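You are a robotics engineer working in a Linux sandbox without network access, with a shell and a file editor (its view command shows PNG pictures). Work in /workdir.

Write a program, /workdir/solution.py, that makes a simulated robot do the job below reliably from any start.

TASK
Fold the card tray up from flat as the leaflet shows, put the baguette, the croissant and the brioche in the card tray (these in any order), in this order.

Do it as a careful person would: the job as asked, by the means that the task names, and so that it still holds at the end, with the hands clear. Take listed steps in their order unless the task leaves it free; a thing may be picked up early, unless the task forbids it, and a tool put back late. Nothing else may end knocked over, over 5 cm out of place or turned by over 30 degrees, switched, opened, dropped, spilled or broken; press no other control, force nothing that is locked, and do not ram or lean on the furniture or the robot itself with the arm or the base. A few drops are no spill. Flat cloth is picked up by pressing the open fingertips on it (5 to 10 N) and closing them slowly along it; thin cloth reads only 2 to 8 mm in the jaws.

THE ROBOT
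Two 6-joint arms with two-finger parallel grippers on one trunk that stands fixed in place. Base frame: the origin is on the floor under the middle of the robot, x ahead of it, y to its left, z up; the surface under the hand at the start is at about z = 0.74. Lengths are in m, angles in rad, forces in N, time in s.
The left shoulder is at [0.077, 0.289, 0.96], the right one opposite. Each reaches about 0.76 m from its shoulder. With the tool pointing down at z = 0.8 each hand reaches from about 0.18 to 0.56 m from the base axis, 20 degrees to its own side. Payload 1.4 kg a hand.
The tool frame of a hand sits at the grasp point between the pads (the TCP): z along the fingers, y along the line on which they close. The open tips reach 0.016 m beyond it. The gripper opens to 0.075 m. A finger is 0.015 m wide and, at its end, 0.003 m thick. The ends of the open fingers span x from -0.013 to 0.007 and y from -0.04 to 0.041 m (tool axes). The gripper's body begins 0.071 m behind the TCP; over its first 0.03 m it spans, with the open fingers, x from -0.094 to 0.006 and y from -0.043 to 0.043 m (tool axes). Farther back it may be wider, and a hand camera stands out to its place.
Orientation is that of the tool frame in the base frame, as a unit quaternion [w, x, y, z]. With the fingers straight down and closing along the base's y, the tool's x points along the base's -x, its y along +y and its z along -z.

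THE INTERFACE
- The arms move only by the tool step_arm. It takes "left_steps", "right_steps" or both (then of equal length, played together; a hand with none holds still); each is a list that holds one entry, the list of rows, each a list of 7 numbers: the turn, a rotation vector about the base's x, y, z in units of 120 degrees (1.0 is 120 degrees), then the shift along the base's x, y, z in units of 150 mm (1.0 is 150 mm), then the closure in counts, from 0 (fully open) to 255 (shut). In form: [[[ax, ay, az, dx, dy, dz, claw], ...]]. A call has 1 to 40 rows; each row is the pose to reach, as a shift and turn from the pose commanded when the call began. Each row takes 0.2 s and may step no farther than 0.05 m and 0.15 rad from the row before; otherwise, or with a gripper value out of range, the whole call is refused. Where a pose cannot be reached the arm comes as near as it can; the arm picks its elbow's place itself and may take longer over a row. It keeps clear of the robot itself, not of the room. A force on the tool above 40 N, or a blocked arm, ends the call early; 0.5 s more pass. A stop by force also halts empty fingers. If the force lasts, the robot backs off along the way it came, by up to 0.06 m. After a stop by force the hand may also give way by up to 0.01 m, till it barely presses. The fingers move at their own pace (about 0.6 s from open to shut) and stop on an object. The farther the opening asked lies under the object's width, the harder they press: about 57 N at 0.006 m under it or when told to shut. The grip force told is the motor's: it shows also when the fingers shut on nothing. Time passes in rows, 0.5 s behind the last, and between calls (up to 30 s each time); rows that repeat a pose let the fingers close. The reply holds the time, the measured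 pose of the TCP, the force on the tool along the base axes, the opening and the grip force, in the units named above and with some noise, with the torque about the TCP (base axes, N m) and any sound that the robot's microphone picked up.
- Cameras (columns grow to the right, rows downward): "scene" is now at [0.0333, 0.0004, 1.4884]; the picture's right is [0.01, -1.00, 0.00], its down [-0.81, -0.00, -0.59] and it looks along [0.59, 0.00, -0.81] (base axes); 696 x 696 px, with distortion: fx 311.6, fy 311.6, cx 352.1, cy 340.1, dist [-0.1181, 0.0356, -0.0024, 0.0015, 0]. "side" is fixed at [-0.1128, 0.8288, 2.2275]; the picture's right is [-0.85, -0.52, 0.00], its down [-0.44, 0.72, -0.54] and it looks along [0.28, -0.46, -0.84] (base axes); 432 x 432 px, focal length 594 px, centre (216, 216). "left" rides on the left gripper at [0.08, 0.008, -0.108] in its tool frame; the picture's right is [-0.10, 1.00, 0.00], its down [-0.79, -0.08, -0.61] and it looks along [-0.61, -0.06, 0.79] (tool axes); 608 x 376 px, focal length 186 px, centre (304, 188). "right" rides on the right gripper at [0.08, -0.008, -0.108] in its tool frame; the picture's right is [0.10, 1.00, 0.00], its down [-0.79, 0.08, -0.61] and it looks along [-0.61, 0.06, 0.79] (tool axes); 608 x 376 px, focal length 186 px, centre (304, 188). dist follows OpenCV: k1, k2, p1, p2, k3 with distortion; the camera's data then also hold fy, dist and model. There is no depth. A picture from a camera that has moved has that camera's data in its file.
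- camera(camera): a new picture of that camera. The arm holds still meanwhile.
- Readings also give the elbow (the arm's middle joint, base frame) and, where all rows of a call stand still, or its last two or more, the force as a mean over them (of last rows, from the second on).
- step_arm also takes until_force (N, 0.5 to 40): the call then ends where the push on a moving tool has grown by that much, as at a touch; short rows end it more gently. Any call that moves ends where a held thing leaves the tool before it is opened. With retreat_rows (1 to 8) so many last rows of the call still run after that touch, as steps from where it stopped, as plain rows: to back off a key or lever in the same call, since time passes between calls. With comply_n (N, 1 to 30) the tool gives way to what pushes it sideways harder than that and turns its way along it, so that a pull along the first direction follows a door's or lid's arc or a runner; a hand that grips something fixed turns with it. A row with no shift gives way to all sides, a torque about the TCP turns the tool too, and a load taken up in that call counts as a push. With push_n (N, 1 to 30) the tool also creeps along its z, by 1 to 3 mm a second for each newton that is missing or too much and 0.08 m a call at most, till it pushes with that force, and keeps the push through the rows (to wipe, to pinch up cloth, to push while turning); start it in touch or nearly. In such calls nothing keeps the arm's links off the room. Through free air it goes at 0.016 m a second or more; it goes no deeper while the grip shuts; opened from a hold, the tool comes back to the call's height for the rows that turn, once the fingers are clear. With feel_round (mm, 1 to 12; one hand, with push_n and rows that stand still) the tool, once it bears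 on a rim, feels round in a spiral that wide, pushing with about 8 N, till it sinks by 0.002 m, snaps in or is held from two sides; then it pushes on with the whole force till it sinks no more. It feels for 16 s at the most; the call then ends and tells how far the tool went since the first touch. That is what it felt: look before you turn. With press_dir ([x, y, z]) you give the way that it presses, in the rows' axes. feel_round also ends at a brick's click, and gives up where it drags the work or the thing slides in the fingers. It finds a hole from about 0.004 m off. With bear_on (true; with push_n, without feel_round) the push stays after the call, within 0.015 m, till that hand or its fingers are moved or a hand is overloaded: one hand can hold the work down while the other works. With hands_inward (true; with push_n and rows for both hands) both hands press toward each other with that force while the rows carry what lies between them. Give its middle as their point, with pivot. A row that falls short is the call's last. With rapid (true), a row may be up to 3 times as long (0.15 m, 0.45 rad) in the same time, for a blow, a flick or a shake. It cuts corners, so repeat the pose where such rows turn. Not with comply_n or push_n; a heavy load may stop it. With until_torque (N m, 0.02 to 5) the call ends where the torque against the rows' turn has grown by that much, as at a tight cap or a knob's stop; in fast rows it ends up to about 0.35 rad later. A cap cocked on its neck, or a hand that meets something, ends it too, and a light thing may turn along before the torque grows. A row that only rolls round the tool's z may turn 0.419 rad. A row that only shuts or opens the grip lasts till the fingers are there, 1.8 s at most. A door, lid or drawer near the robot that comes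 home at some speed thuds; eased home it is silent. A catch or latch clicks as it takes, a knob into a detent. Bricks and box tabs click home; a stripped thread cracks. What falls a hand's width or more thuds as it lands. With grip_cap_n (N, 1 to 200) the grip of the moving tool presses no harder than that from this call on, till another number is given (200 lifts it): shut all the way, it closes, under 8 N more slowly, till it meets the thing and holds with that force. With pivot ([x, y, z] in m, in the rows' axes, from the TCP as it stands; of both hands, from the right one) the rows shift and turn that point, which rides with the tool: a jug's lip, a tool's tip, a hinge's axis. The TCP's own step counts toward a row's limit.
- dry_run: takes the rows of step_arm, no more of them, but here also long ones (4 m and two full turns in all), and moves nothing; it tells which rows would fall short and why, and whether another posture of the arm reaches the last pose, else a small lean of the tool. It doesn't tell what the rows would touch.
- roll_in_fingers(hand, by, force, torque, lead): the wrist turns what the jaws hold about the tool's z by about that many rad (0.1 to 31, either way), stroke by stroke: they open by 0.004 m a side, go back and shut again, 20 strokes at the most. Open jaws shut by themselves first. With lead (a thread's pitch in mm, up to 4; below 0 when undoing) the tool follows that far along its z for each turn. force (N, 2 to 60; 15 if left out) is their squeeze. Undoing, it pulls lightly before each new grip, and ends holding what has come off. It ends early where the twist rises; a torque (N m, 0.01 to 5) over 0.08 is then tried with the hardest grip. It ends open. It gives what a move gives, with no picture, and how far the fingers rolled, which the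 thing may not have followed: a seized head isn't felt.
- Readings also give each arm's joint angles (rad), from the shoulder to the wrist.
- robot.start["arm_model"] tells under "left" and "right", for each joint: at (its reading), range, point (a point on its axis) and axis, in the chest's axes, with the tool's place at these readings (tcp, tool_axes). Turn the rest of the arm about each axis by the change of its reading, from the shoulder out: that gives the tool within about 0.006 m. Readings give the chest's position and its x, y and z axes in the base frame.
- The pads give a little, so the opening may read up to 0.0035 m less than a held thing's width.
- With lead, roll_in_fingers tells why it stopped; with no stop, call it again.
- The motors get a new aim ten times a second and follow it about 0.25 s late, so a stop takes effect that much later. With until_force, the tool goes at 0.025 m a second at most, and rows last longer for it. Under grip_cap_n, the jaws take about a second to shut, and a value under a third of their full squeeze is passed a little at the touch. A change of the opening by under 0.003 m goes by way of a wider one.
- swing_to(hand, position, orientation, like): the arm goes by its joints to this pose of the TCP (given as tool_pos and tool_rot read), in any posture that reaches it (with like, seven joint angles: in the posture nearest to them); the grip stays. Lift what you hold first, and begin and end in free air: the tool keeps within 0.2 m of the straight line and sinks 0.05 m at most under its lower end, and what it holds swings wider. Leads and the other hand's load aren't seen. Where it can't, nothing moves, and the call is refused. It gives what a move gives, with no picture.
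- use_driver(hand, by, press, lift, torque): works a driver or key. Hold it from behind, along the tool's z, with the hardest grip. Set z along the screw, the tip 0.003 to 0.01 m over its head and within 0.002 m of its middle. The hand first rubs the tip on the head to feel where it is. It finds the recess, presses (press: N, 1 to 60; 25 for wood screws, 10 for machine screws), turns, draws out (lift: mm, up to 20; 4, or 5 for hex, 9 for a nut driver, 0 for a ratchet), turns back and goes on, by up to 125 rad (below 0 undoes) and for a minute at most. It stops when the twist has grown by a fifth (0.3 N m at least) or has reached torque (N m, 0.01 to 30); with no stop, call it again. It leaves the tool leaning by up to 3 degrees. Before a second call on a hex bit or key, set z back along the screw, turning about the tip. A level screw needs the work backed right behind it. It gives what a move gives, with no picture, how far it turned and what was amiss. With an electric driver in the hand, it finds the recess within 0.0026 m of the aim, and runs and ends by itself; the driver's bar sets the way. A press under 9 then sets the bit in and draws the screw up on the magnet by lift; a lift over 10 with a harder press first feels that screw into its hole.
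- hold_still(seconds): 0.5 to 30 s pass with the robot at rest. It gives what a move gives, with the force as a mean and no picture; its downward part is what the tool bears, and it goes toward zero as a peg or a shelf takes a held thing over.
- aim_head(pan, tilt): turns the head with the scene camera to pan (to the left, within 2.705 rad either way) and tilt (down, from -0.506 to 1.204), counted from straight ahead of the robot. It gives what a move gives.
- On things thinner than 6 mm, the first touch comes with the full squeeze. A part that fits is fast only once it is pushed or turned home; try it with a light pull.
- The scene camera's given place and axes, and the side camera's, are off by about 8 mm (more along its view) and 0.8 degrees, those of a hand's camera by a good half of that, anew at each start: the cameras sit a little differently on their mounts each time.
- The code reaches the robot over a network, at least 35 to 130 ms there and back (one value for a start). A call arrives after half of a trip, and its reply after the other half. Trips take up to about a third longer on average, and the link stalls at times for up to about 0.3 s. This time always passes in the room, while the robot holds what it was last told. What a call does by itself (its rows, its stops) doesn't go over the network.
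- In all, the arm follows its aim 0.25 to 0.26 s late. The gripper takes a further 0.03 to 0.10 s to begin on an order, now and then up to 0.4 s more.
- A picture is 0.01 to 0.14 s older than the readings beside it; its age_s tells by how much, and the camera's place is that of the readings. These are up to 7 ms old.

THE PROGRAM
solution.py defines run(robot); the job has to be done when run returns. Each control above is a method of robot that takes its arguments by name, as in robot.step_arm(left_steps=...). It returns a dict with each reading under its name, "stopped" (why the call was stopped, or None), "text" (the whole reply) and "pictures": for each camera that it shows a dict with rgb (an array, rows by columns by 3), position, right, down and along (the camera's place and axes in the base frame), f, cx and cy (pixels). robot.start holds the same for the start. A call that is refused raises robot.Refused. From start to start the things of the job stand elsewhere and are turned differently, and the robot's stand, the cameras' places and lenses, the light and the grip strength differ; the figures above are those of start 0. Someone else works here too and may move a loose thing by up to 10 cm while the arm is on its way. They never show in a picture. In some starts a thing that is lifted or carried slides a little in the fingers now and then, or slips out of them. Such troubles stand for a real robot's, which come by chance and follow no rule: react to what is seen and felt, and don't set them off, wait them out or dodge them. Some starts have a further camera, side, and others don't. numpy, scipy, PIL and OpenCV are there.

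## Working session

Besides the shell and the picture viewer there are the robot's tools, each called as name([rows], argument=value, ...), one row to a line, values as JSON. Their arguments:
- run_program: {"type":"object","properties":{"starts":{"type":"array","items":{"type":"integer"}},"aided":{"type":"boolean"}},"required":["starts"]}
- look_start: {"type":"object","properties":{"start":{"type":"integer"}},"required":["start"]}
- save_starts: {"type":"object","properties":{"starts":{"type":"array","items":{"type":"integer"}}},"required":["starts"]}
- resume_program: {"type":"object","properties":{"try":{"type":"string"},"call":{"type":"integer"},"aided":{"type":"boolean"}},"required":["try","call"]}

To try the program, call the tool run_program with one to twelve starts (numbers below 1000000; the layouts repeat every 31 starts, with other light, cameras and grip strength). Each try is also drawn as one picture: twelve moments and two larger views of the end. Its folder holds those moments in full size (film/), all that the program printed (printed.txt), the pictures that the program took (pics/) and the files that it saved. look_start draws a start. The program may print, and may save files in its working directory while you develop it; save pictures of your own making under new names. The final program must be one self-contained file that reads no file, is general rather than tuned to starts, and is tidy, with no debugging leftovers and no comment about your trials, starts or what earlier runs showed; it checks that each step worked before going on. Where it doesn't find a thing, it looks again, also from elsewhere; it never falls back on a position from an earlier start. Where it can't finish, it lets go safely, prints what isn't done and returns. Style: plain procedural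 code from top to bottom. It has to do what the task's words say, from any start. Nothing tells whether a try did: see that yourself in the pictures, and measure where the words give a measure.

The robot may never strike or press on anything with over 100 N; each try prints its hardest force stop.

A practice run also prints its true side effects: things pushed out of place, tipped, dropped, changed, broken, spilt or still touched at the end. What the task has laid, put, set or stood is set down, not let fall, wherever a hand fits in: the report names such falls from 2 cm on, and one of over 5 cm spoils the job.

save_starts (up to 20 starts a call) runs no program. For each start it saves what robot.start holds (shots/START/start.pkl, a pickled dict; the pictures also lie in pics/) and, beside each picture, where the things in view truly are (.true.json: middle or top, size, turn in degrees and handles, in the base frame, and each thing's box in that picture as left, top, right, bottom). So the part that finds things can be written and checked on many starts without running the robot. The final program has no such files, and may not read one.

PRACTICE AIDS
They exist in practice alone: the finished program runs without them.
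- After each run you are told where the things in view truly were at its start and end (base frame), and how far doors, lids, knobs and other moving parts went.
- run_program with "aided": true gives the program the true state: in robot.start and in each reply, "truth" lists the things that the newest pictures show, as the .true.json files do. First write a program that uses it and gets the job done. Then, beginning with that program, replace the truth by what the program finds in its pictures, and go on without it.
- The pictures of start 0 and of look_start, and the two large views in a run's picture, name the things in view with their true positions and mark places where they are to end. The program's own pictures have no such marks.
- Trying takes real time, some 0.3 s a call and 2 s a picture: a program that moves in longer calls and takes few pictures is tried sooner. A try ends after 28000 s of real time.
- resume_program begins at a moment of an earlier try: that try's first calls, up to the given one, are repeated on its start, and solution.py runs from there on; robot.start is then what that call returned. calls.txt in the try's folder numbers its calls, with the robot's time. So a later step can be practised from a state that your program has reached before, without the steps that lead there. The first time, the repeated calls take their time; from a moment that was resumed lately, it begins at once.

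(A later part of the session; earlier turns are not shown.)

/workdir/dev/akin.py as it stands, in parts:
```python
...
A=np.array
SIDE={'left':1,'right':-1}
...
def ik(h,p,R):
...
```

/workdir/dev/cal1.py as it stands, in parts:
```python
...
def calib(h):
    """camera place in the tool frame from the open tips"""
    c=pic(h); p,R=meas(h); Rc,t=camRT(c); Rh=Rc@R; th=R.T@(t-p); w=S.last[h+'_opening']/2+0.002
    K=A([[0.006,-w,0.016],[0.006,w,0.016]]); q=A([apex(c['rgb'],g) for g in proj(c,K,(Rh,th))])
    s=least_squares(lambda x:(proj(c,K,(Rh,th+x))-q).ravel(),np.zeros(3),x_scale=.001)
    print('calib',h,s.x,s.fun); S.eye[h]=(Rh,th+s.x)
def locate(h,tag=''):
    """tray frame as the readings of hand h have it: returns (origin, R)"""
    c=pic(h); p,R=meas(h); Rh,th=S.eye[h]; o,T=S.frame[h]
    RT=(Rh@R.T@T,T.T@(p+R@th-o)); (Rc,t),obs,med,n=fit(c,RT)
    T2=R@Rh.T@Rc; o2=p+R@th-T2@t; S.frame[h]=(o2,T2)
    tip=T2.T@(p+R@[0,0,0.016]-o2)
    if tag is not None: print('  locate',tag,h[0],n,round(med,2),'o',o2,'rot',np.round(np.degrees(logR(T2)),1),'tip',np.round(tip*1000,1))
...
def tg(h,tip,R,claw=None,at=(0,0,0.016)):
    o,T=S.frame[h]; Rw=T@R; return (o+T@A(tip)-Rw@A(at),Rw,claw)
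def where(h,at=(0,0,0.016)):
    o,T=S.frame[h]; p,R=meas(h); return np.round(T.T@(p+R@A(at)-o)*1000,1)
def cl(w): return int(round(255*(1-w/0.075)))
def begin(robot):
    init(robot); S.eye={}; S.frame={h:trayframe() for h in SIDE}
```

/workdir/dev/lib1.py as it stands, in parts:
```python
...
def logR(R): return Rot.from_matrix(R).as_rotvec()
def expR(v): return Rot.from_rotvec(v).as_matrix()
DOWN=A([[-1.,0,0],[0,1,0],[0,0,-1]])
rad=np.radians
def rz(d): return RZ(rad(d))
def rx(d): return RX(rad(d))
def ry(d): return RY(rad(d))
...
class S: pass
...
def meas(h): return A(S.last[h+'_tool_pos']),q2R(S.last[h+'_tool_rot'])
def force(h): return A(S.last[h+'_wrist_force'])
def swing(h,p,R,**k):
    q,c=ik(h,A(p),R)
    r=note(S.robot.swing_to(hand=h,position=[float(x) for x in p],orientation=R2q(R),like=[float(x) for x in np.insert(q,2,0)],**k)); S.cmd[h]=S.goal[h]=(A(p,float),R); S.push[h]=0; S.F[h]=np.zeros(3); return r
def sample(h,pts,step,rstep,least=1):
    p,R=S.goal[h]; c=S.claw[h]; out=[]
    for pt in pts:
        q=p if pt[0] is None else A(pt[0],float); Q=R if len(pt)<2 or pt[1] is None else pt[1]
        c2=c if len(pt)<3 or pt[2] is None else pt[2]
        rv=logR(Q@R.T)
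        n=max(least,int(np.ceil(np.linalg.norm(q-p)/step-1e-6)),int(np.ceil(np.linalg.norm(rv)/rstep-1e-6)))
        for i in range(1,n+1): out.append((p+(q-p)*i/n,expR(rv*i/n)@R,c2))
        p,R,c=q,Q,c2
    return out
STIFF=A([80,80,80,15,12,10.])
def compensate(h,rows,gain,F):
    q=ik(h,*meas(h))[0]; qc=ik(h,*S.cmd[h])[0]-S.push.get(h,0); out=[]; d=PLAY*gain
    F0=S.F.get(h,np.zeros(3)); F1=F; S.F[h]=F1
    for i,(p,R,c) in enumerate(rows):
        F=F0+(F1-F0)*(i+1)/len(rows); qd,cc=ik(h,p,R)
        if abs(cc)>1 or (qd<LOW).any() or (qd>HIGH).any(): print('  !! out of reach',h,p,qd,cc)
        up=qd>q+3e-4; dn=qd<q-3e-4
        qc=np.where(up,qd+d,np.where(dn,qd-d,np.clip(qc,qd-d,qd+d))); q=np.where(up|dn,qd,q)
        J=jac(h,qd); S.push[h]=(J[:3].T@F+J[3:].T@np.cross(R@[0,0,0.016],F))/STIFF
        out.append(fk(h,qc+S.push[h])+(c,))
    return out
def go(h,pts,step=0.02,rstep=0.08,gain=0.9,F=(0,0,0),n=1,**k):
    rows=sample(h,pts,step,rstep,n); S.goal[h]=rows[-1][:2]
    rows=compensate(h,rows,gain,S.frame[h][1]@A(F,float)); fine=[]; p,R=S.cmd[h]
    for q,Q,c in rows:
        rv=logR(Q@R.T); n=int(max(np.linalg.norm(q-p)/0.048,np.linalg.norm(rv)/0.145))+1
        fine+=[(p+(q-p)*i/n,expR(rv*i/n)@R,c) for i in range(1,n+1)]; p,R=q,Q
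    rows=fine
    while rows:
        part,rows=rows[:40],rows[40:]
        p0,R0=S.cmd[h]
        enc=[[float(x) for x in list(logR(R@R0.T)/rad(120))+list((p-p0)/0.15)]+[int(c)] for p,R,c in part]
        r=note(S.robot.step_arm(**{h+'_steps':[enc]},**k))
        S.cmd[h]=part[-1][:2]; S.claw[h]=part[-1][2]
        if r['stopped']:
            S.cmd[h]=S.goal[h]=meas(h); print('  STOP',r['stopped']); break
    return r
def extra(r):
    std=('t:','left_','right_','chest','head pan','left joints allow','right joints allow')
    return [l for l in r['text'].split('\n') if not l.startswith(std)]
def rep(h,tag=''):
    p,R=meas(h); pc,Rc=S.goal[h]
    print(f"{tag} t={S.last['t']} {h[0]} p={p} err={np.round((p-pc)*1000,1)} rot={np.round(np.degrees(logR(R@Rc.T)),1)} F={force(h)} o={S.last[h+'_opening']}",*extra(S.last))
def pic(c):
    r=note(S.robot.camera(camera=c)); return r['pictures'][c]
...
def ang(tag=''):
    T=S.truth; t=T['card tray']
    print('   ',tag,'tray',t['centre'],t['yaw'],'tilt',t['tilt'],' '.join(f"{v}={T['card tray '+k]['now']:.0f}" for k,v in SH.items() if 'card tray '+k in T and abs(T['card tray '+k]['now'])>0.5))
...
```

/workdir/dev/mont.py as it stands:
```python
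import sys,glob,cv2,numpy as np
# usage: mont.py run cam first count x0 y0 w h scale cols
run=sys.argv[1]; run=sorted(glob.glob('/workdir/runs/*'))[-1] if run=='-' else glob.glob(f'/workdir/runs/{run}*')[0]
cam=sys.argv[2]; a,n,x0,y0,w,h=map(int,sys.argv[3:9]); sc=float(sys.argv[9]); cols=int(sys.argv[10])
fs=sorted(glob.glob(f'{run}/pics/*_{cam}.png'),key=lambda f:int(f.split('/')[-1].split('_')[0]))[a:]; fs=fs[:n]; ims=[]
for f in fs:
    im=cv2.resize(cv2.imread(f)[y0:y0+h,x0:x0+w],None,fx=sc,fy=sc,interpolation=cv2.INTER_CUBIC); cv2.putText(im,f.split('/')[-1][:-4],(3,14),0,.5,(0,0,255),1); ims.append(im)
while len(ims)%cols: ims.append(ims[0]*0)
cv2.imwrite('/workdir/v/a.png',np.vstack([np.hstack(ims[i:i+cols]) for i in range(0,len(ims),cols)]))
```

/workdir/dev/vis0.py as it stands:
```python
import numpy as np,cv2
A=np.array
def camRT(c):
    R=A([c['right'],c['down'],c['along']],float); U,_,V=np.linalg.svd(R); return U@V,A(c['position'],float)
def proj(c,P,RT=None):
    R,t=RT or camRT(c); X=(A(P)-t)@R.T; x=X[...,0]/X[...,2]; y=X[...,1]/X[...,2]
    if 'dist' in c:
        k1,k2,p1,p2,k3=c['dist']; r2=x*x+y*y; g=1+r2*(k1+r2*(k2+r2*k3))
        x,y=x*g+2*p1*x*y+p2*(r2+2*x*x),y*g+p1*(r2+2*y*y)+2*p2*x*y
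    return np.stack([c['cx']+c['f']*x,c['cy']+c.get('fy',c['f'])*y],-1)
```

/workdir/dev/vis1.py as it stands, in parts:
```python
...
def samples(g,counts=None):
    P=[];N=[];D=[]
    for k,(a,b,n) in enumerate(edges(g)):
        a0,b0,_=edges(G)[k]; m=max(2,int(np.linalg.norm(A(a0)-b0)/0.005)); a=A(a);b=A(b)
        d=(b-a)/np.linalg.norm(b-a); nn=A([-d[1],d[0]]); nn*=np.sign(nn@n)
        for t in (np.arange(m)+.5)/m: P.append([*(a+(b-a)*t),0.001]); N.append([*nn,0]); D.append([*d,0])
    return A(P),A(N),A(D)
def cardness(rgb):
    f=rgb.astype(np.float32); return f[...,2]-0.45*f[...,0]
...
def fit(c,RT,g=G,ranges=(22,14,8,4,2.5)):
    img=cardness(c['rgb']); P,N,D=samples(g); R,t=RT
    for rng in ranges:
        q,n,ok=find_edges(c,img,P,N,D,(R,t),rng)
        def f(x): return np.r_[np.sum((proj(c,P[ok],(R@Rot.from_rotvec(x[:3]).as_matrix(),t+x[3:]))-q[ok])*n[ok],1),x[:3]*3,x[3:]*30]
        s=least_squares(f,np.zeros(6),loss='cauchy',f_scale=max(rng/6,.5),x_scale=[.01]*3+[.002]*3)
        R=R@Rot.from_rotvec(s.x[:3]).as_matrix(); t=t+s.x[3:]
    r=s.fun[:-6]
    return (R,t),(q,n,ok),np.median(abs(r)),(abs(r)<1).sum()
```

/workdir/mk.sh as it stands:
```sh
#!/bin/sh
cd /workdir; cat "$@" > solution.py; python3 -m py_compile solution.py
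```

run_program(starts=[1], aided=true)

```text
start 1: the program ran to its end; ended at 313 s after 240 calls; force stops 4, the hardest at 40 N; side effects: none; picture: runs/019_start1/film.png
truly, at the start (base frame, m): card tray middle [0.413, 0.098, 0.741], turned -84.0 degrees; baguette middle [0.496, -0.276, 0.77], turned -59.0 degrees; card tray inside top [0.417, 0.098, 0.742], turned -84.0 degrees; croissant middle [0.587, -0.426, 0.771], turned -59.0 degrees; brioche middle [0.515, -0.365, 0.78], turned -59.0 degrees; card tray front wall middle [0.303, 0.086, 0.741], turned to 0.0 degrees (shut 90.0, open 0.0); card tray right front ear middle [0.32, -0.061, 0.741], turned to 0.0 degrees (shut 90.0, open 0.0); card tray right outer wall middle [0.427, -0.035, 0.741], turned to 0.0 degrees (shut 90.0, open 0.0); card tray right wall top middle [0.43, -0.059, 0.741], turned to 0.0 degrees (shut 90.0, open 0.0); card tray right inner wall middle [0.432, -0.083, 0.741], turned to 0.0 degrees (shut 90.0, open 0.0); card tray left front ear middle [0.289, 0.233, 0.741], turned to 0.0 degrees (shut 90.0, open 0.0); card tray left outer wall middle [0.4, 0.23, 0.741], turned to 0.0 degrees (shut 90.0, open 0.0); card tray left wall top middle [0.397, 0.254, 0.741], turned to 0.0 degrees (shut 90.0, open 0.0); card tray back wall middle [0.523, 0.109, 0.741], turned to 0.0 degrees (shut 90.0, open 0.0); card tray right back ear middle [0.537, -0.038, 0.741], turned to 0.0 degrees (shut 90.0, open 0.0); card tray left inner wall middle [0.394, 0.278, 0.741], turned to 0.0 degrees (shut 90.0, open 0.0)
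truly, at the end (base frame, m): card tray middle [0.444, 0.099, 0.741], turned -91.0 degrees; baguette middle [0.496, -0.276, 0.77], turned -59.0 degrees; card tray inside top [0.448, 0.099, 0.742], turned -91.0 degrees; croissant middle [0.587, -0.426, 0.771], turned -59.0 degrees; brioche middle [0.515, -0.365, 0.78], turned -59.0 degrees; card tray front wall middle [0.334, 0.1, 0.741], turned to 0.0 degrees (shut 90.0, open 0.0); card tray left front ear middle [0.337, 0.248, 0.741], turned to 0.4 degrees (shut 90.0, open 0.0); card tray left outer wall middle [0.446, 0.232, 0.741], turned to 0.3 degrees (shut 90.0, open 0.0); card tray left wall top middle [0.446, 0.256, 0.741], turned to -0.0 degrees (shut 90.0, open 0.0); card tray right front ear middle [0.334, -0.048, 0.741], turned to 0.1 degrees (shut 90.0, open 0.0); card tray left inner wall middle [0.446, 0.28, 0.741], turned to -0.0 degrees (shut 90.0, open 0.0); card tray right outer wall middle [0.443, -0.034, 0.741], turned to 0.2 degrees (shut 90.0, open 0.0); card tray back wall middle [0.555, 0.098, 0.741], turned to 0.1 degrees (shut 90.0, open 0.0); card tray right wall top middle [0.443, -0.058, 0.741], turned to -0.1 degrees (shut 90.0, open 0.0); card tray right inner wall middle [0.443, -0.082, 0.741], turned to -0.0 degrees (shut 90.0, open 0.0); card tray left back ear middle [0.555, 0.246, 0.741], turned to 0.2 degrees (shut 90.0, open 0.0)
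truly, parts that move: card tray front wall turns from 90 (shut) to 0 (open) degrees: 0 at the start, -0.1 to 1.3 on the way, 0 at the end; card tray right front ear turns from 90 (shut) to 0 (open) degrees: 0 at the start, 0 to 0.1 on the way, 0.1 at the end; card tray right outer wall turns from 90 (shut) to 0 (open) degrees: 0 at the start, 0 to 0.2 on the way, 0.2 at the end; card tray right wall top turns from 90 (shut) to 0 (open) degrees: 0 at the start, -0.1 to 0 on the way, -0.1 at the end; card tray right inner wall turns from 90 (shut) to 0 (open) degrees: 0 at the start, 0 to 0 on the way, -0 at the end; card tray left front ear turns from 90 (shut) to 0 (open) degrees: 0 at the start, 0 to 0.5 on the way, 0.4 at the end; card tray left outer wall turns from 90 (shut) to 0 (open) degrees: 0 at the start, 0 to 0.4 on the way, 0.3 at the end; card tray left wall top turns from 90 (shut) to 0 (open) degrees: 0 at the start, 0 to 0 on the way, -0 at the end
calib left [-0.0021  0.0004  0.0009] [-0.0446 -0.5146  0.0431  0.4978]
  locate  l 143 0.06 o [0.4104 0.0982 0.7404] rot [0.3 1.1 7.8] tip [-29.1   1.  121.3]
12 200 ramp [1.3 w50 g0 [-123.4    6.9]] [0.1 w51 g0 [-120.6    6. ]] [1.2 w50 g0 [-121.1    6.4]]
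12 10 ramp [0.1 w51 g0 [-117.     5.7]] [0.1 w52 g0 [-118.4    5.5]] [0.1 w51 g0 [-119.3    6.1]]
20 10 ramp [0.0 w50 g0 [-119.6    5.5]] [0.0 w50 g0 [-116.1    5. ]] [0.1 w52 g0 [-122.2    5.9]]
  STOP stopped in row 10 (left hand): the force on the tool passed its limit at 40 N (the readings are from after the stop); the commanded pose is now the measured one
  STOP stopped in row 9 (left hand): the force on the tool passed its limit at 40 N (the readings are from after the stop); the commanded pose is now the measured one
20 200 ramp [0.1 w68 g0 [-131.5   -1. ]] [0.6 w69 g0 [-134.5   -0.5]] [0.9 w50 g0 [-122.6    5.6]]
12 200 step [1.2 w50 g0 [-124.2    7.1]] [0.5 w50 g0 [-124.2    7.4]] [0.1 w50 g0 [-122.5    6.2]]
  STOP stopped in row 9 (left hand): the force on the tool passed its limit at 40 N (the readings are from after the stop); the commanded pose is now the measured one
20 10 step [0.1 w51 g0 [-121.3    5.7]] [0.0 w50 g0 [-118.5    5.1]] [0.1 w68 g0 [-132.8   -1.9]]
  STOP stopped in row 6 (left hand): the force on the tool passed its limit at 40 N (the readings are from after the stop); the commanded pose is now the measured one
20 10 shut [0.8 w27 g0 [-95.2   1.6]] [0.0 w48 g0 [-112.8    6.5]] [0.0 w52 g0 [-118.4    7.4]]
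    end tray [0.444, 0.099, 0.741] -91.0 tilt 0
```

```bash
cd /workdir; python3 dev/mont.py 019 left 3 6 150 60 320 220 1.3 3
```

```text
(no output)
```

View /workdir/v/a.png

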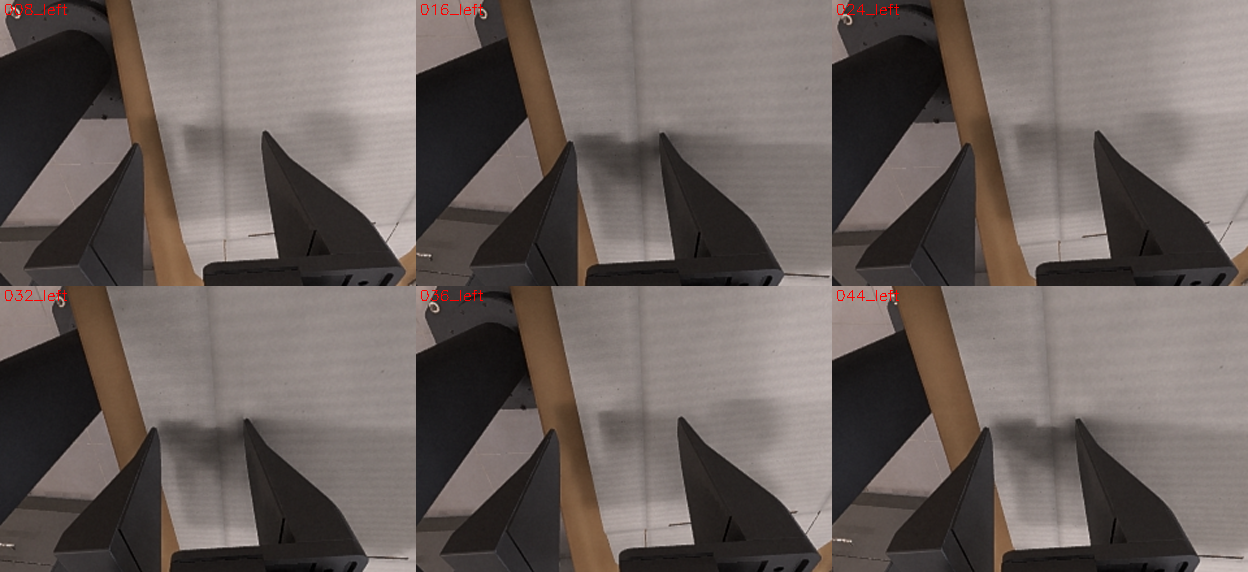

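```bash
cd /workdir; cat > dev/e12.py <<'EOF'
def now(n): return S.truth['card tray '+n]['now']
def run(robot):
    begin(robot); h='left'
    swing('right',[0.25,-0.4,0.95],DOWN)
    swing(h,*tg(h,[-0.03,0,0.12],DOWN)[:2]); go(h,[(None,None,0)]*2); calib(h); locate(h)
    n=A([-1.,0,0]); side=A([0,0.03,0]); R0=rz(-90)@DOWN; k=np.cross([0,0,1],n); s=np.sign(R0[:,1]@n); H,L=0.0885,0.0442
    def pose(th,w,d=0,dz=0,claw=True):
        z=max(0,0.0015+w*np.sin(rad(-th)))
        return tg(h,side+n*(H+np.sqrt(L*L-z*z)+d)+[0,0,z-0.001+dz],expR(k*rad(th))@R0,cl(w) if claw is True else claw,(0.001,s*w/2,0.016))
    def st(tag):
        fr=S.frame[h]; locate(h,None); w=S.last[h+'_opening']; R=S.frame[h][1].T@meas(h)[1]
        print(tag,now('front wall'),f"w{w*1000:.0f} g{S.last[h+'_gripper_force']:.0f}",where(h,(0,s*w/2,.016))[[0,2]],where(h,(0,-s*w/2,.016))[[0,2]],np.round(np.degrees(logR(R@R0.T)),1),force(h).round(),S.truth['card tray']['centre'][0]); S.frame[h]=fr
    for P in (8,13):
        w=0.072
        go(h,[pose(4,w,0.004,0.03)],grip_cap_n=200); locate(h,None)
        go(h,[pose(4,w,0.004,0.006)]); locate(h,None); go(h,[pose(4,w,0.004)],n=3,F=(0,0,-2)); st('down')
        go(h,[pose(4,w,-0.002)],n=4,F=-2*n+[0,0,-2]); st('push')
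        go(h,[pose(3,w,-0.002)],n=4,F=(0,0,-P)); st('press')
        for th in (2,1,0,-1,-2,-3,-5,-7):
            w-=0.0033; go(h,[pose(th,w,-0.002)],n=2,F=(0,0,-P)); st(th)
        go(h,[pose(0,0.072,0,0.004)],n=3); go(h,[pose(0,0.072,0,0.025)])
        if now('front wall')>0.2:
            go(h,[pose(4,0.072,-0.012,0.02),pose(4,0.072,-0.012,0.006)]); go(h,[pose(4,0.072,-0.012,0.001)],n=2,F=(0,0,-4)); go(h,[pose(4,0.072,-0.012,0.02)],n=2)
    pic('scene'); ang('end')
EOF
./mk.sh dev/akin.py dev/lib1.py dev/vis0.py dev/vis1.py dev/cal1.py dev/e12.py
```

```text
(no output)
```

run_program(starts=[1], aided=true)

```text
start 1: the program ran to its end; ended at 49 s after 68 calls; force stops 0; side effects: none; picture: runs/020_start1/film.png
truly, at the start (base frame, m): card tray middle [0.413, 0.098, 0.741], turned -84.0 degrees; baguette middle [0.496, -0.276, 0.77], turned -59.0 degrees; card tray inside top [0.417, 0.098, 0.742], turned -84.0 degrees; croissant middle [0.587, -0.426, 0.771], turned -59.0 degrees; brioche middle [0.515, -0.365, 0.78], turned -59.0 degrees; card tray front wall middle [0.303, 0.086, 0.741], turned to 0.0 degrees (shut 90.0, open 0.0); card tray right front ear middle [0.32, -0.061, 0.741], turned to 0.0 degrees (shut 90.0, open 0.0); card tray right outer wall middle [0.427, -0.035, 0.741], turned to 0.0 degrees (shut 90.0, open 0.0); card tray right wall top middle [0.43, -0.059, 0.741], turned to 0.0 degrees (shut 90.0, open 0.0); card tray right inner wall middle [0.432, -0.083, 0.741], turned to 0.0 degrees (shut 90.0, open 0.0); card tray left front ear middle [0.289, 0.233, 0.741], turned to 0.0 degrees (shut 90.0, open 0.0); card tray left outer wall middle [0.4, 0.23, 0.741], turned to 0.0 degrees (shut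 90.0, open 0.0); card tray left wall top middle [0.397, 0.254, 0.741], turned to 0.0 degrees (shut 90.0, open 0.0); card tray back wall middle [0.523, 0.109, 0.741], turned to 0.0 degrees (shut 90.0, open 0.0); card tray right back ear middle [0.537, -0.038, 0.741], turned to 0.0 degrees (shut 90.0, open 0.0); card tray left inner wall middle [0.394, 0.278, 0.741], turned to 0.0 degrees (shut 90.0, open 0.0)
truly, at the end (base frame, m): card tray middle [0.431, 0.099, 0.741], turned -85.0 degrees; baguette middle [0.496, -0.276, 0.77], turned -59.0 degrees; card tray inside top [0.435, 0.099, 0.742], turned -85.0 degrees; croissant middle [0.587, -0.426, 0.771], turned -59.0 degrees; brioche middle [0.515, -0.365, 0.78], turned -59.0 degrees; card tray front wall middle [0.321, 0.09, 0.741], turned to 0.9 degrees (shut 90.0, open 0.0); card tray left front ear middle [0.31, 0.238, 0.742], turned to 0.4 degrees (shut 90.0, open 0.0); card tray left outer wall middle [0.42, 0.231, 0.741], turned to 0.2 degrees (shut 90.0, open 0.0); card tray left wall top middle [0.418, 0.256, 0.741], turned to -0.0 degrees (shut 90.0, open 0.0); card tray right front ear middle [0.334, -0.057, 0.741], turned to 0.1 degrees (shut 90.0, open 0.0); card tray left inner wall middle [0.417, 0.28, 0.741], turned to -0.0 degrees (shut 90.0, open 0.0); card tray right outer wall middle [0.442, -0.034, 0.741], turned to 0.1 degrees (shut 90.0, open 0.0); card tray back wall middle [0.541, 0.108, 0.741], turned to 0.0 degrees (shut 90.0, open 0.0); card tray right wall top middle [0.443, -0.058, 0.741], turned to -0.0 degrees (shut 90.0, open 0.0); card tray right inner wall middle [0.445, -0.082, 0.741], turned to -0.0 degrees (shut 90.0, open 0.0); card tray left back ear middle [0.528, 0.255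, 0.741], turned to 0.0 degrees (shut 90.0, open 0.0)
truly, parts that move: card tray front wall turns from 90 (shut) to 0 (open) degrees: 0 at the start, -0.1 to 1.4 on the way, 0.9 at the end; card tray right front ear turns from 90 (shut) to 0 (open) degrees: 0 at the start, 0 to 0.2 on the way, 0.1 at the end; card tray right outer wall turns from 90 (shut) to 0 (open) degrees: 0 at the start, 0 to 0.1 on the way, 0.1 at the end; card tray right wall top turns from 90 (shut) to 0 (open) degrees: 0 at the start, 0 to 0 on the way, -0 at the end; card tray right inner wall turns from 90 (shut) to 0 (open) degrees: 0 at the start, 0 to 0 on the way, -0 at the end; card tray left front ear turns from 90 (shut) to 0 (open) degrees: 0 at the start, 0 to 0.4 on the way, 0.4 at the end; card tray left outer wall turns from 90 (shut) to 0 (open) degrees: 0 at the start, 0 to 0.2 on the way, 0.2 at the end; card tray left wall top turns from 90 (shut) to 0 (open) degrees: 0 at the start, 0 to 0 on the way, -0 at the end
calib left [-0.002   0.0004  0.0009] [-0.0449 -0.5188  0.0434  0.5018]
  locate  l 143 0.04 o [0.4103 0.0983 0.7404] rot [0.3 1.1 7.8] tip [-29.3   0.8 121.3]
down 0.0 w72 g0 [-138.4   -1.3] [-66.5   3.8] [ 0.1 -4.  -0.2] [-0. -1.  7.] 0.413
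push 0.0 w72 g1 [-132.9   -0.6] [-61.    4.1] [ 0.8 -3.7 -0.3] [-6.  2.  3.] 0.413
press -0.0 w72 g0 [-132.4   -0.8] [-60.6   3.1] [ 0.7 -3.1 -0. ] [-2.  2.  8.] 0.416
2 -0.0 w69 g0 [-132.5   -1.3] [-63.9   1.7] [ 0.3 -2.5  0.2] [-3.  2.  9.] 0.417
1 0.0 w66 g0 [-132.5   -1. ] [-66.9   0.9] [ 0.7 -1.7  0.2] [-3.  3.  9.] 0.417
0 0.7 w62 g4 [-132.2   -1. ] [-70.    0.5] [ 0.8 -1.3  0.2] [-4.  2.  8.] 0.418
-1 1.0 w58 g2 [-132.3   -0.4] [-73.8   0.4] [ 0.6 -0.8  0.4] [-4.  2.  8.] 0.419
-2 1.0 w56 g2 [-132.2    1.7] [-76.4   1.1] [0.5 0.6 0.5] [-3.  2.  8.] 0.42
-3 0.8 w52 g0 [-130.4    1. ] [-78.8   0.4] [0.3 0.7 0.5] [-4.  1.  9.] 0.42
-5 0.8 w49 g0 [-127.5    2.4] [-78.9   0.5] [0.3 2.1 0.5] [-3.  2.  7.] 0.419
-7 0.8 w46 g0 [-124.6    3.7] [-79.    0.6] [0.2 4.  0.4] [-4.  2.  9.] 0.418
down -0.1 w72 g0 [-140.5   -1.2] [-68.9   3.3] [ 0.1 -3.6 -0.1] [ 1. -2.  6.] 0.42
push -0.1 w72 g0 [-132.2    0.3] [-60.7   5.8] [ 0.3 -4.5  0.1] [-2. -0.  2.] 0.426
press -0.1 w72 g0 [-133.1   -0.9] [-61.6   3.6] [-0.  -3.6  0.1] [ 0.  1. 14.] 0.426
2 -0.1 w68 g0 [-133.1   -1.3] [-64.9   2.3] [ 0.1 -3.   0.1] [-1.  1. 13.] 0.426
1 0.0 w65 g0 [-133.    -1.3] [-68.1   0.8] [ 0.1 -1.9  0.2] [-2.  1. 12.] 0.426
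0 0.2 w63 g7 [-132.3   -1.9] [-69.2   0.1] [ 0.4 -1.8  0.2] [-4.  2. 11.] 0.426
-1 1.0 w59 g1 [-132.4   -1.1] [-73.8   0.1] [ 0.4 -1.2  0.4] [-4.  2. 12.] 0.427
-2 1.3 w57 g6 [-132.2   -0.6] [-75.4   0.2] [ 0.4 -0.7  0.4] [-3.  1. 12.] 0.428
-3 1.4 w52 g4 [-132.1    0.8] [-79.6   0.6] [0.5 0.2 0.4] [-4.  1. 12.] 0.429
-5 1.0 w48 g0 [-131.4    1.9] [-82.9   0.3] [0.4 1.9 0.3] [-3.  1. 13.] 0.43
-7 0.9 w45 g0 [-128.3    3. ] [-83.    0.3] [0.3 3.4 0.3] [-4.  2. 12.] 0.429
    end tray [0.431, 0.099, 0.741] -85.0 tilt 0 F=1
```

```bash
cd /workdir; cat > dev/e13.py <<'EOF'
def now(n): return S.truth['card tray '+n]['now']
def run(robot):
    begin(robot); h='left'
    swing('right',[0.25,-0.4,0.95],DOWN)
    swing(h,*tg(h,[-0.03,0,0.12],DOWN)[:2]); go(h,[(None,None,0)]*2); calib(h); locate(h)
    for name,u,z,P in [('air',0,0.03,0),('card',0,0.0005,10),('card',0,0.0005,20),('table',0.27,-0.001,10),('table',0.27,-0.001,20)]:
        go(h,[tg(h,[0,u,0.03],DOWN,0)],grip_cap_n=200); go(h,[tg(h,[0,u,z+0.005],DOWN,0)]); go(h,[tg(h,[0,u,z],DOWN,0)],n=5,F=(0,0,-P)); out=[]
        for cap in (1,2,3,4,6,8,11,15,20):
            go(h,[(None,None,255)],n=3,F=(0,0,-P),grip_cap_n=cap); out.append(f"{cap}:{S.last[h+'_opening']*1000:.1f}/{S.last[h+'_gripper_force']:.0f}@{S.last['t']:.0f}")
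            if S.last[h+'_opening']<0.003: break
        print(name,P,force(h),*out)
        go(h,[tg(h,[0,u,0.03],DOWN)],n=3)
    pic('scene'); ang('end')
EOF
./mk.sh dev/akin.py dev/lib1.py dev/vis0.py dev/vis1.py dev/cal1.py dev/e13.py
```

```text
(no output)
```

run_program(starts=[1], aided=true)

```text
start 1: the program ran to its end; ended at 75 s after 60 calls; force stops 0; side effects: none; picture: runs/021_start1/film.png
truly, at the start (base frame, m): card tray middle [0.413, 0.098, 0.741], turned -84.0 degrees; baguette middle [0.496, -0.276, 0.77], turned -59.0 degrees; card tray inside top [0.417, 0.098, 0.742], turned -84.0 degrees; croissant middle [0.587, -0.426, 0.771], turned -59.0 degrees; brioche middle [0.515, -0.365, 0.78], turned -59.0 degrees; card tray front wall middle [0.303, 0.086, 0.741], turned to 0.0 degrees (shut 90.0, open 0.0); card tray right front ear middle [0.32, -0.061, 0.741], turned to 0.0 degrees (shut 90.0, open 0.0); card tray right outer wall middle [0.427, -0.035, 0.741], turned to 0.0 degrees (shut 90.0, open 0.0); card tray right wall top middle [0.43, -0.059, 0.741], turned to 0.0 degrees (shut 90.0, open 0.0); card tray right inner wall middle [0.432, -0.083, 0.741], turned to 0.0 degrees (shut 90.0, open 0.0); card tray left front ear middle [0.289, 0.233, 0.741], turned to 0.0 degrees (shut 90.0, open 0.0); card tray left outer wall middle [0.4, 0.23, 0.741], turned to 0.0 degrees (shut 90.0, open 0.0); card tray left wall top middle [0.397, 0.254, 0.741], turned to 0.0 degrees (shut 90.0, open 0.0); card tray back wall middle [0.523, 0.109, 0.741], turned to 0.0 degrees (shut 90.0, open 0.0); card tray right back ear middle [0.537, -0.038, 0.741], turned to 0.0 degrees (shut 90.0, open 0.0); card tray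 left inner wall middle [0.394, 0.278, 0.741], turned to 0.0 degrees (shut 90.0, open 0.0)
truly, at the end (base frame, m): card tray middle [0.415, 0.092, 0.741], turned -84.0 degrees; baguette middle [0.496, -0.276, 0.77], turned -59.0 degrees; card tray inside top [0.419, 0.093, 0.742], turned -84.0 degrees; croissant middle [0.587, -0.426, 0.771], turned -59.0 degrees; brioche middle [0.515, -0.365, 0.78], turned -59.0 degrees; card tray left inner wall middle [0.396, 0.273, 0.741], turned to -0.0 degrees (shut 90.0, open 0.0); card tray left wall top middle [0.398, 0.249, 0.741], turned to -0.0 degrees (shut 90.0, open 0.0); card tray left outer wall middle [0.401, 0.225, 0.741], turned to 0.1 degrees (shut 90.0, open 0.0); card tray left front ear middle [0.291, 0.228, 0.741], turned to 0.1 degrees (shut 90.0, open 0.0); card tray left back ear middle [0.508, 0.251, 0.741], turned to 0.1 degrees (shut 90.0, open 0.0); card tray front wall middle [0.305, 0.081, 0.741], turned to 0.0 degrees (shut 90.0, open 0.0); card tray back wall middle [0.525, 0.104, 0.741], turned to 0.0 degrees (shut 90.0, open 0.0); wooden bread board middle [0.542, -0.351, 0.746], turned -59.0 degrees; card tray right front ear middle [0.322, -0.066, 0.741], turned to 0.1 degrees (shut 90.0, open 0.0); card tray right outer wall middle [0.429, -0.04, 0.741], turned to 0.2 degrees (shut 90.0, open 0.0); card tray right inner wall middle [0.434, -0.088, 0.741], turned to -0.0 degrees (shut 90.0, open 0.0)
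truly, parts that move: card tray front wall turns from 90 (shut) to 0 (open) degrees: 0 at the start, 0 to 0 on the way, 0 at the end; card tray right front ear turns from 90 (shut) to 0 (open) degrees: 0 at the start, 0 to 0.1 on the way, 0.1 at the end; card tray right outer wall turns from 90 (shut) to 0 (open) degrees: 0 at the start, 0 to 0.2 on the way, 0.2 at the end; card tray right wall top turns from 90 (shut) to 0 (open) degrees: 0 at the start, 0 to 0 on the way, -0 at the end; card tray right inner wall turns from 90 (shut) to 0 (open) degrees: 0 at the start, 0 to 0 on the way, -0 at the end; card tray left front ear turns from 90 (shut) to 0 (open) degrees: 0 at the start, 0 to 0.1 on the way, 0.1 at the end; card tray left outer wall turns from 90 (shut) to 0 (open) degrees: 0 at the start, 0 to 0.1 on the way, 0.1 at the end; card tray left wall top turns from 90 (shut) to 0 (open) degrees: 0 at the start, 0 to 0 on the way, -0 at the end
calib left [-0.002   0.0004  0.0009] [-0.0449 -0.5188  0.0434  0.5018]
  locate  l 143 0.05 o [0.4103 0.0982 0.7404] rot [0.3 1.1 7.8] tip [-29.3   0.8 121.3]
air 0 [-3.   1.9  0. ] 1:59.7/0@9 2:42.7/0@10 3:23.0/0@11 4:0.0/11@12
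card 10 [ 4.2 -0.5  8.7] 1:72.1/2@19 2:69.0/2@20 3:65.5/3@22 4:65.5/3@23 6:52.0/4@25 8:36.6/3@26 11:21.1/4@27 15:0.0/11@28
card 20 [ 2.2  0.1 17.6] 1:67.3/4@35 2:67.3/4@36 3:67.2/3@37 4:63.9/4@39 6:63.8/4@40 8:60.7/4@41 11:51.7/4@42 15:39.4/6@43 20:27.4/6@44
table 10 [-3.6  0.6  2.8] 1:59.7/0@54 2:39.9/0@55 3:22.1/0@56 4:0.0/2@57
table 20 [ 0.1 -0.3 12.6] 1:68.2/6@64 2:68.2/5@65 3:68.2/5@66 4:68.0/4@68 6:68.0/4@69 8:64.9/6@70 11:54.1/6@71 15:42.2/5@72 20:30.1/6@74
    end tray [0.415, 0.092, 0.741] -84.0 tilt 0
```

```bash
cd /workdir; cat > dev/e14.py <<'EOF'
def now(n): return S.truth['card tray '+n]['now']
def run(robot):
    begin(robot); h='left'
    swing('right',[0.25,-0.4,0.95],DOWN)
    swing(h,*tg(h,[-0.03,0,0.12],DOWN)[:2]); go(h,[(None,None,0)]*2); calib(h); locate(h)
    go(h,[tg(h,[0.12,0.1,0.1],DOWN)])
    r='right'; Rh=rz(55)@ry(-30)@DOWN; hp=A([-0.02,-0.01,0])
    swing(r,*tg(r,hp+[0,0,0.08],Rh)[:2]); go(r,[tg(r,hp+[0,0,0.01],Rh,255)]); go(r,[tg(r,hp,Rh,255)],F=(0,0,-22),n=5); rep(r)
    n=A([1.,0,0]); side=A([0,0.04,0]); H,L=0.0885,0.0442
    V={'beak':(ry(-4)@DOWN,255,(0.006,0,0.016)),'outer':(rz(-90)@DOWN,255,(0.001,-0.002,0.016)),'inner':(ry(4)@rz(-90)@DOWN,cl(0.05),(0.001,0.025,0.016))}
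    for name,(R,c,at) in V.items():
        def pose(z,d=0): return tg(h,side+n*(H+np.sqrt(L*L-z*z)+d)+[0,0,z-0.001],R,c,at)
        go(h,[pose(0.03,0.005)]); locate(h,None)
        for push in (6,9,9,13):
            go(h,[pose(0.015,0.008),pose(0.006,0.006)]); locate(h,None)
            go(h,[pose(0,0.005)],n=3,F=(0,0,-2.5))
            go(h,[pose(0)],n=5,F=-push*n+[0,0,-2.5]); p0=where(h,at); l0=now('back wall'); out=[]
            go(h,[pose(0)],n=3,F=-push*n+[0,0,0.5])
            for z,f in ((0.003,1),(0.006,1.5),(0.009,2)):
                go(h,[pose(z)],n=3,F=-push*n+[0,0,f]); d=where(h,at)-p0; out.append(f"dz{d[2]:.1f}>{now('back wall')*0.77:.1f}")
            go(h,[pose(0.012,0.01)],n=3); print(name,push,p0,l0,*out,'res',now('back wall'),S.truth['card tray']['yaw'],*extra(S.last))
            if now('back wall')>0.2:
                go(h,[pose(0.02,-0.008),pose(0.006,-0.012)]); go(h,[pose(0.001,-0.012)],n=2,F=(0,0,-4)); go(h,[pose(0.015,-0.008)],n=2)
    pic('scene'); ang('end')
EOF
./mk.sh dev/akin.py dev/lib1.py dev/vis0.py dev/vis1.py dev/cal1.py dev/e14.py
```

```text
(no output)
```

run_program(starts=[20], aided=true)

```text
start 20: the program ran to its end; ended at 158 s after 139 calls; force stops 0; side effects: card tray is still touched; picture: runs/022_start20/film.png
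truly, at the start (base frame, m): card tray middle [0.389, 0.123, 0.741], turned -83.0 degrees; baguette middle [0.581, -0.311, 0.77], turned 173.0 degrees; card tray inside top [0.393, 0.123, 0.742], turned -83.0 degrees; croissant middle [0.407, -0.291, 0.771], turned 173.0 degrees; brioche middle [0.499, -0.271, 0.78], turned 173.0 degrees; card tray front wall middle [0.279, 0.109, 0.741], turned to 0.0 degrees (shut 90.0, open 0.0); card tray right front ear middle [0.3, -0.038, 0.741], turned to 0.0 degrees (shut 90.0, open 0.0); wooden bread board middle [0.494, -0.301, 0.746], turned 173.0 degrees; card tray right outer wall middle [0.406, -0.009, 0.741], turned to 0.0 degrees (shut 90.0, open 0.0); card tray right wall top middle [0.409, -0.033, 0.741], turned to 0.0 degrees (shut 90.0, open 0.0); card tray right inner wall middle [0.412, -0.057, 0.741], turned to 0.0 degrees (shut 90.0, open 0.0); card tray left front ear middle [0.262, 0.256, 0.741], turned to 0.0 degrees (shut 90.0, open 0.0); card tray left outer wall middle [0.372, 0.255, 0.741], turned to 0.0 degrees (shut 90.0, open 0.0); card tray left wall top middle [0.369, 0.279, 0.741], turned to 0.0 degrees (shut 90.0, open 0.0); card tray back wall middle [0.499, 0.137, 0.741], turned to 0.0 degrees (shut 90.0, open 0.0); card tray right back ear middle [0.516, -0.01, 0.741], turned to 0.0 degrees (shut 90.0, open 0.0)
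truly, at the end (base frame, m): card tray middle [0.389, 0.126, 0.741], turned -83.0 degrees; baguette middle [0.581, -0.311, 0.77], turned 173.0 degrees; card tray inside top [0.393, 0.126, 0.742], turned -83.0 degrees; croissant middle [0.407, -0.291, 0.771], turned 173.0 degrees; brioche middle [0.499, -0.271, 0.78], turned 173.0 degrees; card tray back wall middle [0.499, 0.14, 0.741], turned to -0.0 degrees (shut 90.0, open 0.0); card tray front wall middle [0.28, 0.111, 0.741], turned to 0.0 degrees (shut 90.0, open 0.0); card tray left back ear middle [0.478, 0.287, 0.741], turned to 0.1 degrees (shut 90.0, open 0.0); card tray right outer wall middle [0.407, -0.006, 0.741], turned to 0.0 degrees (shut 90.0, open 0.0); card tray left outer wall middle [0.372, 0.257, 0.741], turned to 0.0 degrees (shut 90.0, open 0.0); card tray right wall top middle [0.41, -0.03, 0.741], turned to -0.0 degrees (shut 90.0, open 0.0); card tray right front ear middle [0.3, -0.035, 0.741], turned to 0.0 degrees (shut 90.0, open 0.0); card tray left wall top middle [0.369, 0.282, 0.741], turned to -0.0 degrees (shut 90.0, open 0.0); card tray right inner wall middle [0.413, -0.054, 0.741], turned to -0.0 degrees (shut 90.0, open 0.0); card tray left inner wall middle [0.366, 0.305, 0.741], turned to -0.0 degrees (shut 90.0, open 0.0); card tray left front ear middle [0.262, 0.258, 0.741], turned to 0.0 degrees (shut 90.0, open 0.0)
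truly, parts that move: card tray front wall turns from 90 (shut) to 0 (open) degrees: 0 at the start, 0 to 0 on the way, 0 at the end; card tray right front ear turns from 90 (shut) to 0 (open) degrees: 0 at the start, 0 to 0 on the way, 0 at the end; card tray right outer wall turns from 90 (shut) to 0 (open) degrees: 0 at the start, 0 to 0 on the way, 0 at the end; card tray right wall top turns from 90 (shut) to 0 (open) degrees: 0 at the start, 0 to 0 on the way, -0 at the end; card tray right inner wall turns from 90 (shut) to 0 (open) degrees: 0 at the start, 0 to 0 on the way, -0 at the end; card tray left front ear turns from 90 (shut) to 0 (open) degrees: 0 at the start, 0 to 0 on the way, 0 at the end; card tray left outer wall turns from 90 (shut) to 0 (open) degrees: 0 at the start, 0 to 0 on the way, 0 at the end; card tray left wall top turns from 90 (shut) to 0 (open) degrees: 0 at the start, 0 to 0 on the way, -0 at the end
calib left [ 0.001   0.0004 -0.0041] [-0.02   -0.2349  0.0194  0.2276]
  locate  l 148 0.05 o [0.3889 0.1241 0.7411] rot [ 0.9 -0.1 10.1] tip [-29.    1.4 120.4]
 t=10.6 r p=[0.3593 0.095  0.75  ] err=[-7.3 -8.6 -4.9] rot=[-1.4  1.7  0.1] F=[-2.6 -3.3 28.7] o=0.0
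beak 6 [131.6  40.2  -0.7] 0.0 dz1.5>0.7 dz0.9>0.0 dz3.4>2.5 res 0.3 -83.0
beak 9 [129.   36.8  -1. ] -0.0 dz2.9>1.9 dz1.0>0.0 dz3.4>2.3 res 0.2 -83.0
beak 9 [129.4  36.9  -0.9] 0.2 dz0.9>0.2 dz1.0>0.2 dz3.1>2.2 res 0.1 -83.0
beak 13 [127.5  37.6  -2.1] 0.0 dz0.9>0.1 dz1.1>0.2 dz2.9>1.8 res 0.1 -83.0
outer 6 [133.6  37.5  -0.2] 0.1 dz1.3>0.1 dz2.1>0.6 dz2.9>1.5 res 0.6 -83.0
outer 9 [128.3  38.   -0. ] 0.0 dz2.8>1.9 dz1.0>0.0 dz1.6>0.3 res 0.2 -83.0
outer 9 [128.5  36.6  -0.6] 0.2 dz0.9>0.4 dz1.8>1.0 dz4.0>3.1 res -0.0 -83.0
outer 13 [127.2  37.8  -1.9] -0.0 dz0.9>0.0 dz1.2>0.2 dz4.1>3.0 res -0.0 -83.0
inner 6 [133.2  35.5  -0.3] 0.0 dz0.9>0.0 dz1.0>0.0 dz3.3>0.8 res -0.0 -83.0
inner 9 [127.8  37.9  -1.4] 0.0 dz1.0>0.1 dz1.3>0.5 dz2.4>1.1 res 1.2 -83.0
inner 9 [128.6  36.8  -0.5] 0.0 dz1.2>0.0 dz1.6>0.2 dz3.0>1.1 res 1.2 -83.0
inner 13 [125.6  38.1  -1.1] -0.0 dz1.2>0.1 dz1.7>0.4 dz1.4>0.1 res 1.4 -83.0
    end tray [0.389, 0.126, 0.741] -83.0 tilt 0
```

```bash
cd /workdir; python3 - <<'EOF'
s=open('dev/lib1.py').read()
s=s.replace("q=ik(h,*meas(h))[0]; qc=","q=ik(h,*(S.prev if np.any(S.F.get(h,0)) else meas(h)))[0]; qc=")
s=s.replace("rows=sample(h,pts,step,rstep,n);","S.prev=S.goal[h]; rows=sample(h,pts,step,rstep,n);")
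s=s.replace("        if r['stopped']:","        S.log.append((h,ik(h,*S.cmd[h])[0],ik(h,*meas(h))[0],force(h),A(r[h+'_wrist_torque']),r['stopped']))\n        if extra(r) and not r['stopped']: print('  NOTE',*extra(r))\n        if r['stopped']:")
s=s.replace("S.F={}","S.F={}; S.log=[]")
# per point forces
s=s.replace("""    p,R=S.goal[h]; c=S.claw[h]; out=[]""","""    p,R=S.goal[h]; c=S.claw[h]; out=[]; f=S.F.get(h,np.zeros(3))""")
s=s.replace("""        for i in range(1,n+1): out.append((p+(q-p)*i/n,expR(rv*i/n)@R,c2))
        p,R,c=q,Q,c2""","""        f2=S.frame[h][1]@A(pt[3] if len(pt)>3 else F,float)
        for i in range(1,n+1): out.append((p+(q-p)*i/n,expR(rv*i/n)@R,c2,f+(f2-f)*i/n))
        p,R,c,f=q,Q,c2,f2""")
s=s.replace("def sample(h,pts,step,rstep,least=1):","def sample(h,pts,step,rstep,least,F):").replace("sample(h,pts,step,rstep,n)","sample(h,pts,step,rstep,n,F)")
s=s.replace("""    F0=S.F.get(h,np.zeros(3)); F1=F; S.F[h]=F1
    for i,(p,R,c) in enumerate(rows):
        F=F0+(F1-F0)*(i+1)/len(rows); qd,cc=ik(h,p,R)""","""    for p,R,c,F in rows:
        S.F[h]=F; qd,cc=ik(h,p,R)""")
s=s.replace("def compensate(h,rows,gain,F):","def compensate(h,rows,gain):").replace("compensate(h,rows,gain,S.frame[h][1]@A(F,float))","compensate(h,rows,gain)")
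open('dev/lib1.py','w').write(s)
s=open('dev/vis1.py').read()
s=s.replace("img=cardness(c['rgb']); P,N,D=samples(g); R,t=RT","img=cardness(c['rgb']); P,N,D=samples(g); R,t=RT; k=KEEP(P); P,N,D=P[k],N[k],D[k]")
s+="\nGONE=set()\ndef KEEP(P): return A([not(('B' in GONE and p[0]>0.089) or ('F' in GONE and p[0]<-0.089) or (1 in GONE and p[1]>0.11 and abs(p[0])<0.089) or (-1 in GONE and p[1]<-0.11 and abs(p[0])<0.089)) for p in P])\n"
open('dev/vis1.py','w').write(s)
EOF
cat > dev/m1.py <<'EOF'
def now(n): return S.truth['card tray '+n]['now']
UP=A([0,0,1.]); TIP=(0.001,0,0.016)
def hold(h):
    s=SIDE[h]; R=rx(-s*40)@DOWN; hp=A([0,s*0.03,0])
    swing(h,*tg(h,hp+[0,s*0.02,0.1],R)[:2]); go(h,[tg(h,hp+[0,0,0.012],R,255)]); go(h,[tg(h,hp+[0,0,0.002],R,255)],F=(0,0,-20),n=5); rep(h,'hold')
def wall(h,sv):
    name='back wall' if sv>0 else 'front wall'; n=A([sv,0,0.]); R=rz(-90)@DOWN; H,L=0.0885,0.0442; at=(0.001,sv*-0.0025,0.016)
    def P(u,d,z,fn=0,fz=0): return tg(h,n*(H+d)+[0,u,z],R,255,at)+(n*fn+UP*fz,)
    def st(tag): print('  ',tag,where(h,at),force(h),now(name))
    u=0.05
    go(h,[P(u,L+0.01,0.08)]); go(h,[P(u,L+0.008,0.03)]); locate(h)
    go(h,[P(u,L+0.006,0.006)]); locate(h)
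    go(h,[P(u,L+0.005,-0.001,0,-2.5)],n=3); go(h,[P(u,L,-0.001,-8,-2.5)],n=5); st('push')
    arc=lambda a,N,f:P(u,L*np.cos(rad(a)),L*np.sin(rad(a))-0.001,-N*np.cos(rad(a))-f*np.sin(rad(a)),-N*np.sin(rad(a))+f*np.cos(rad(a)))
    go(h,[arc(a,8,min(3,0.5+a/6)) for a in [0,1,2,3,4,6,8,10,13,16,20,25,30,35,40,45,50]]); st('lifted')
    go(h,[arc(30,2,0),P(u,L+0.006,0.012)],n=2); st('let go')
    u=0.075
    go(h,[P(u,L+0.006,0.004)]); st('low')
    go(h,[P(u,0.043,0.003,-5,0),P(u,0.039,0.012,-6,2),P(u,0.031,0.021,-5,1),P(u,0.015,0.027,-3,0),P(u,0,0.032,-3,0)],step=0.004); st('upright')
    for angs in ([100,110,120,130,140],[150,160],[168]):
        go(h,[P(u,0.032*np.cos(rad(a)),0.032*np.sin(rad(a))+0.002,-3*np.sin(rad(a)),3*np.cos(rad(a))) for a in angs]); st(angs[-1])
    go(h,[P(u,0.032*np.cos(rad(a)),0.032*np.sin(rad(a))+0.002) for a in (150,130,110,90)]+[P(u,0.015,0.035),P(u,0.015,0.08)]); st('done'); GONE.add('B' if sv>0 else 'F')
def ear(h,sv):
    su=SIDE[h]; name=h+(' back ear' if sv>0 else ' front ear'); wn='back wall' if sv>0 else 'front wall'
    R=rx(-su*15)@rz(-90*su)@DOWN; s=-np.sign(R[0,1]*sv); r=0.05; z=0.028
    def P(a,w=0.074,dz=0,r=r):
        return tg(h,[sv*(0.0885-r*np.sin(rad(a))),su*(0.1084+r*np.cos(rad(a))),z+dz],R,cl(w),(0.001,s*(w/2+0.001),0.016))
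    def st(tag): print('  ',tag,where(h,(0.001,s*(S.last[h+'_opening']/2+0.001),0.016)),S.last[h+'_opening'],now(name),now(wn))
    go(h,[P(-20,dz=0.05)]); locate(h); go(h,[P(-20)]); st('beside'); pic(h)
    go(h,[P(a) for a in range(-10,91,10)]); st(90)
    go(h,[P(a) for a in range(100,141,10)]); st(140); pic(h)
    go(h,[P(150,0.05),P(160,0.034),P(170,0.018),P(176,0.008)],n=2); st(176)
    go(h,[P(177,0.0)],n=2); st('pinch'); pic(h)
    go(h,[P(160,0.034),P(140,0.06)],n=2); go(h,[P(140,0.06,0.05)]); st('done')
def run(robot):
    begin(robot); h='left'
    swing('right',[0.25,-0.4,0.95],DOWN)
    swing(h,*tg(h,[-0.03,0,0.12],DOWN)[:2]); go(h,[(None,None,0)]*2); calib(h); locate(h)
    go(h,[tg(h,[0.05,0.12,0.1],rz(-90)@DOWN,255)])
    hold('right')
    wall(h,1); wall(h,-1); pic('scene'); ang()
    ear(h,1); ear(h,-1); pic('scene'); pic(h); ang('end')
    pickle.dump(S.log,open('log.pkl','wb'))
EOF
./mk.sh dev/akin.py dev/lib1.py dev/vis0.py dev/vis1.py dev/cal1.py dev/m1.py
```

```text
(no output)
```

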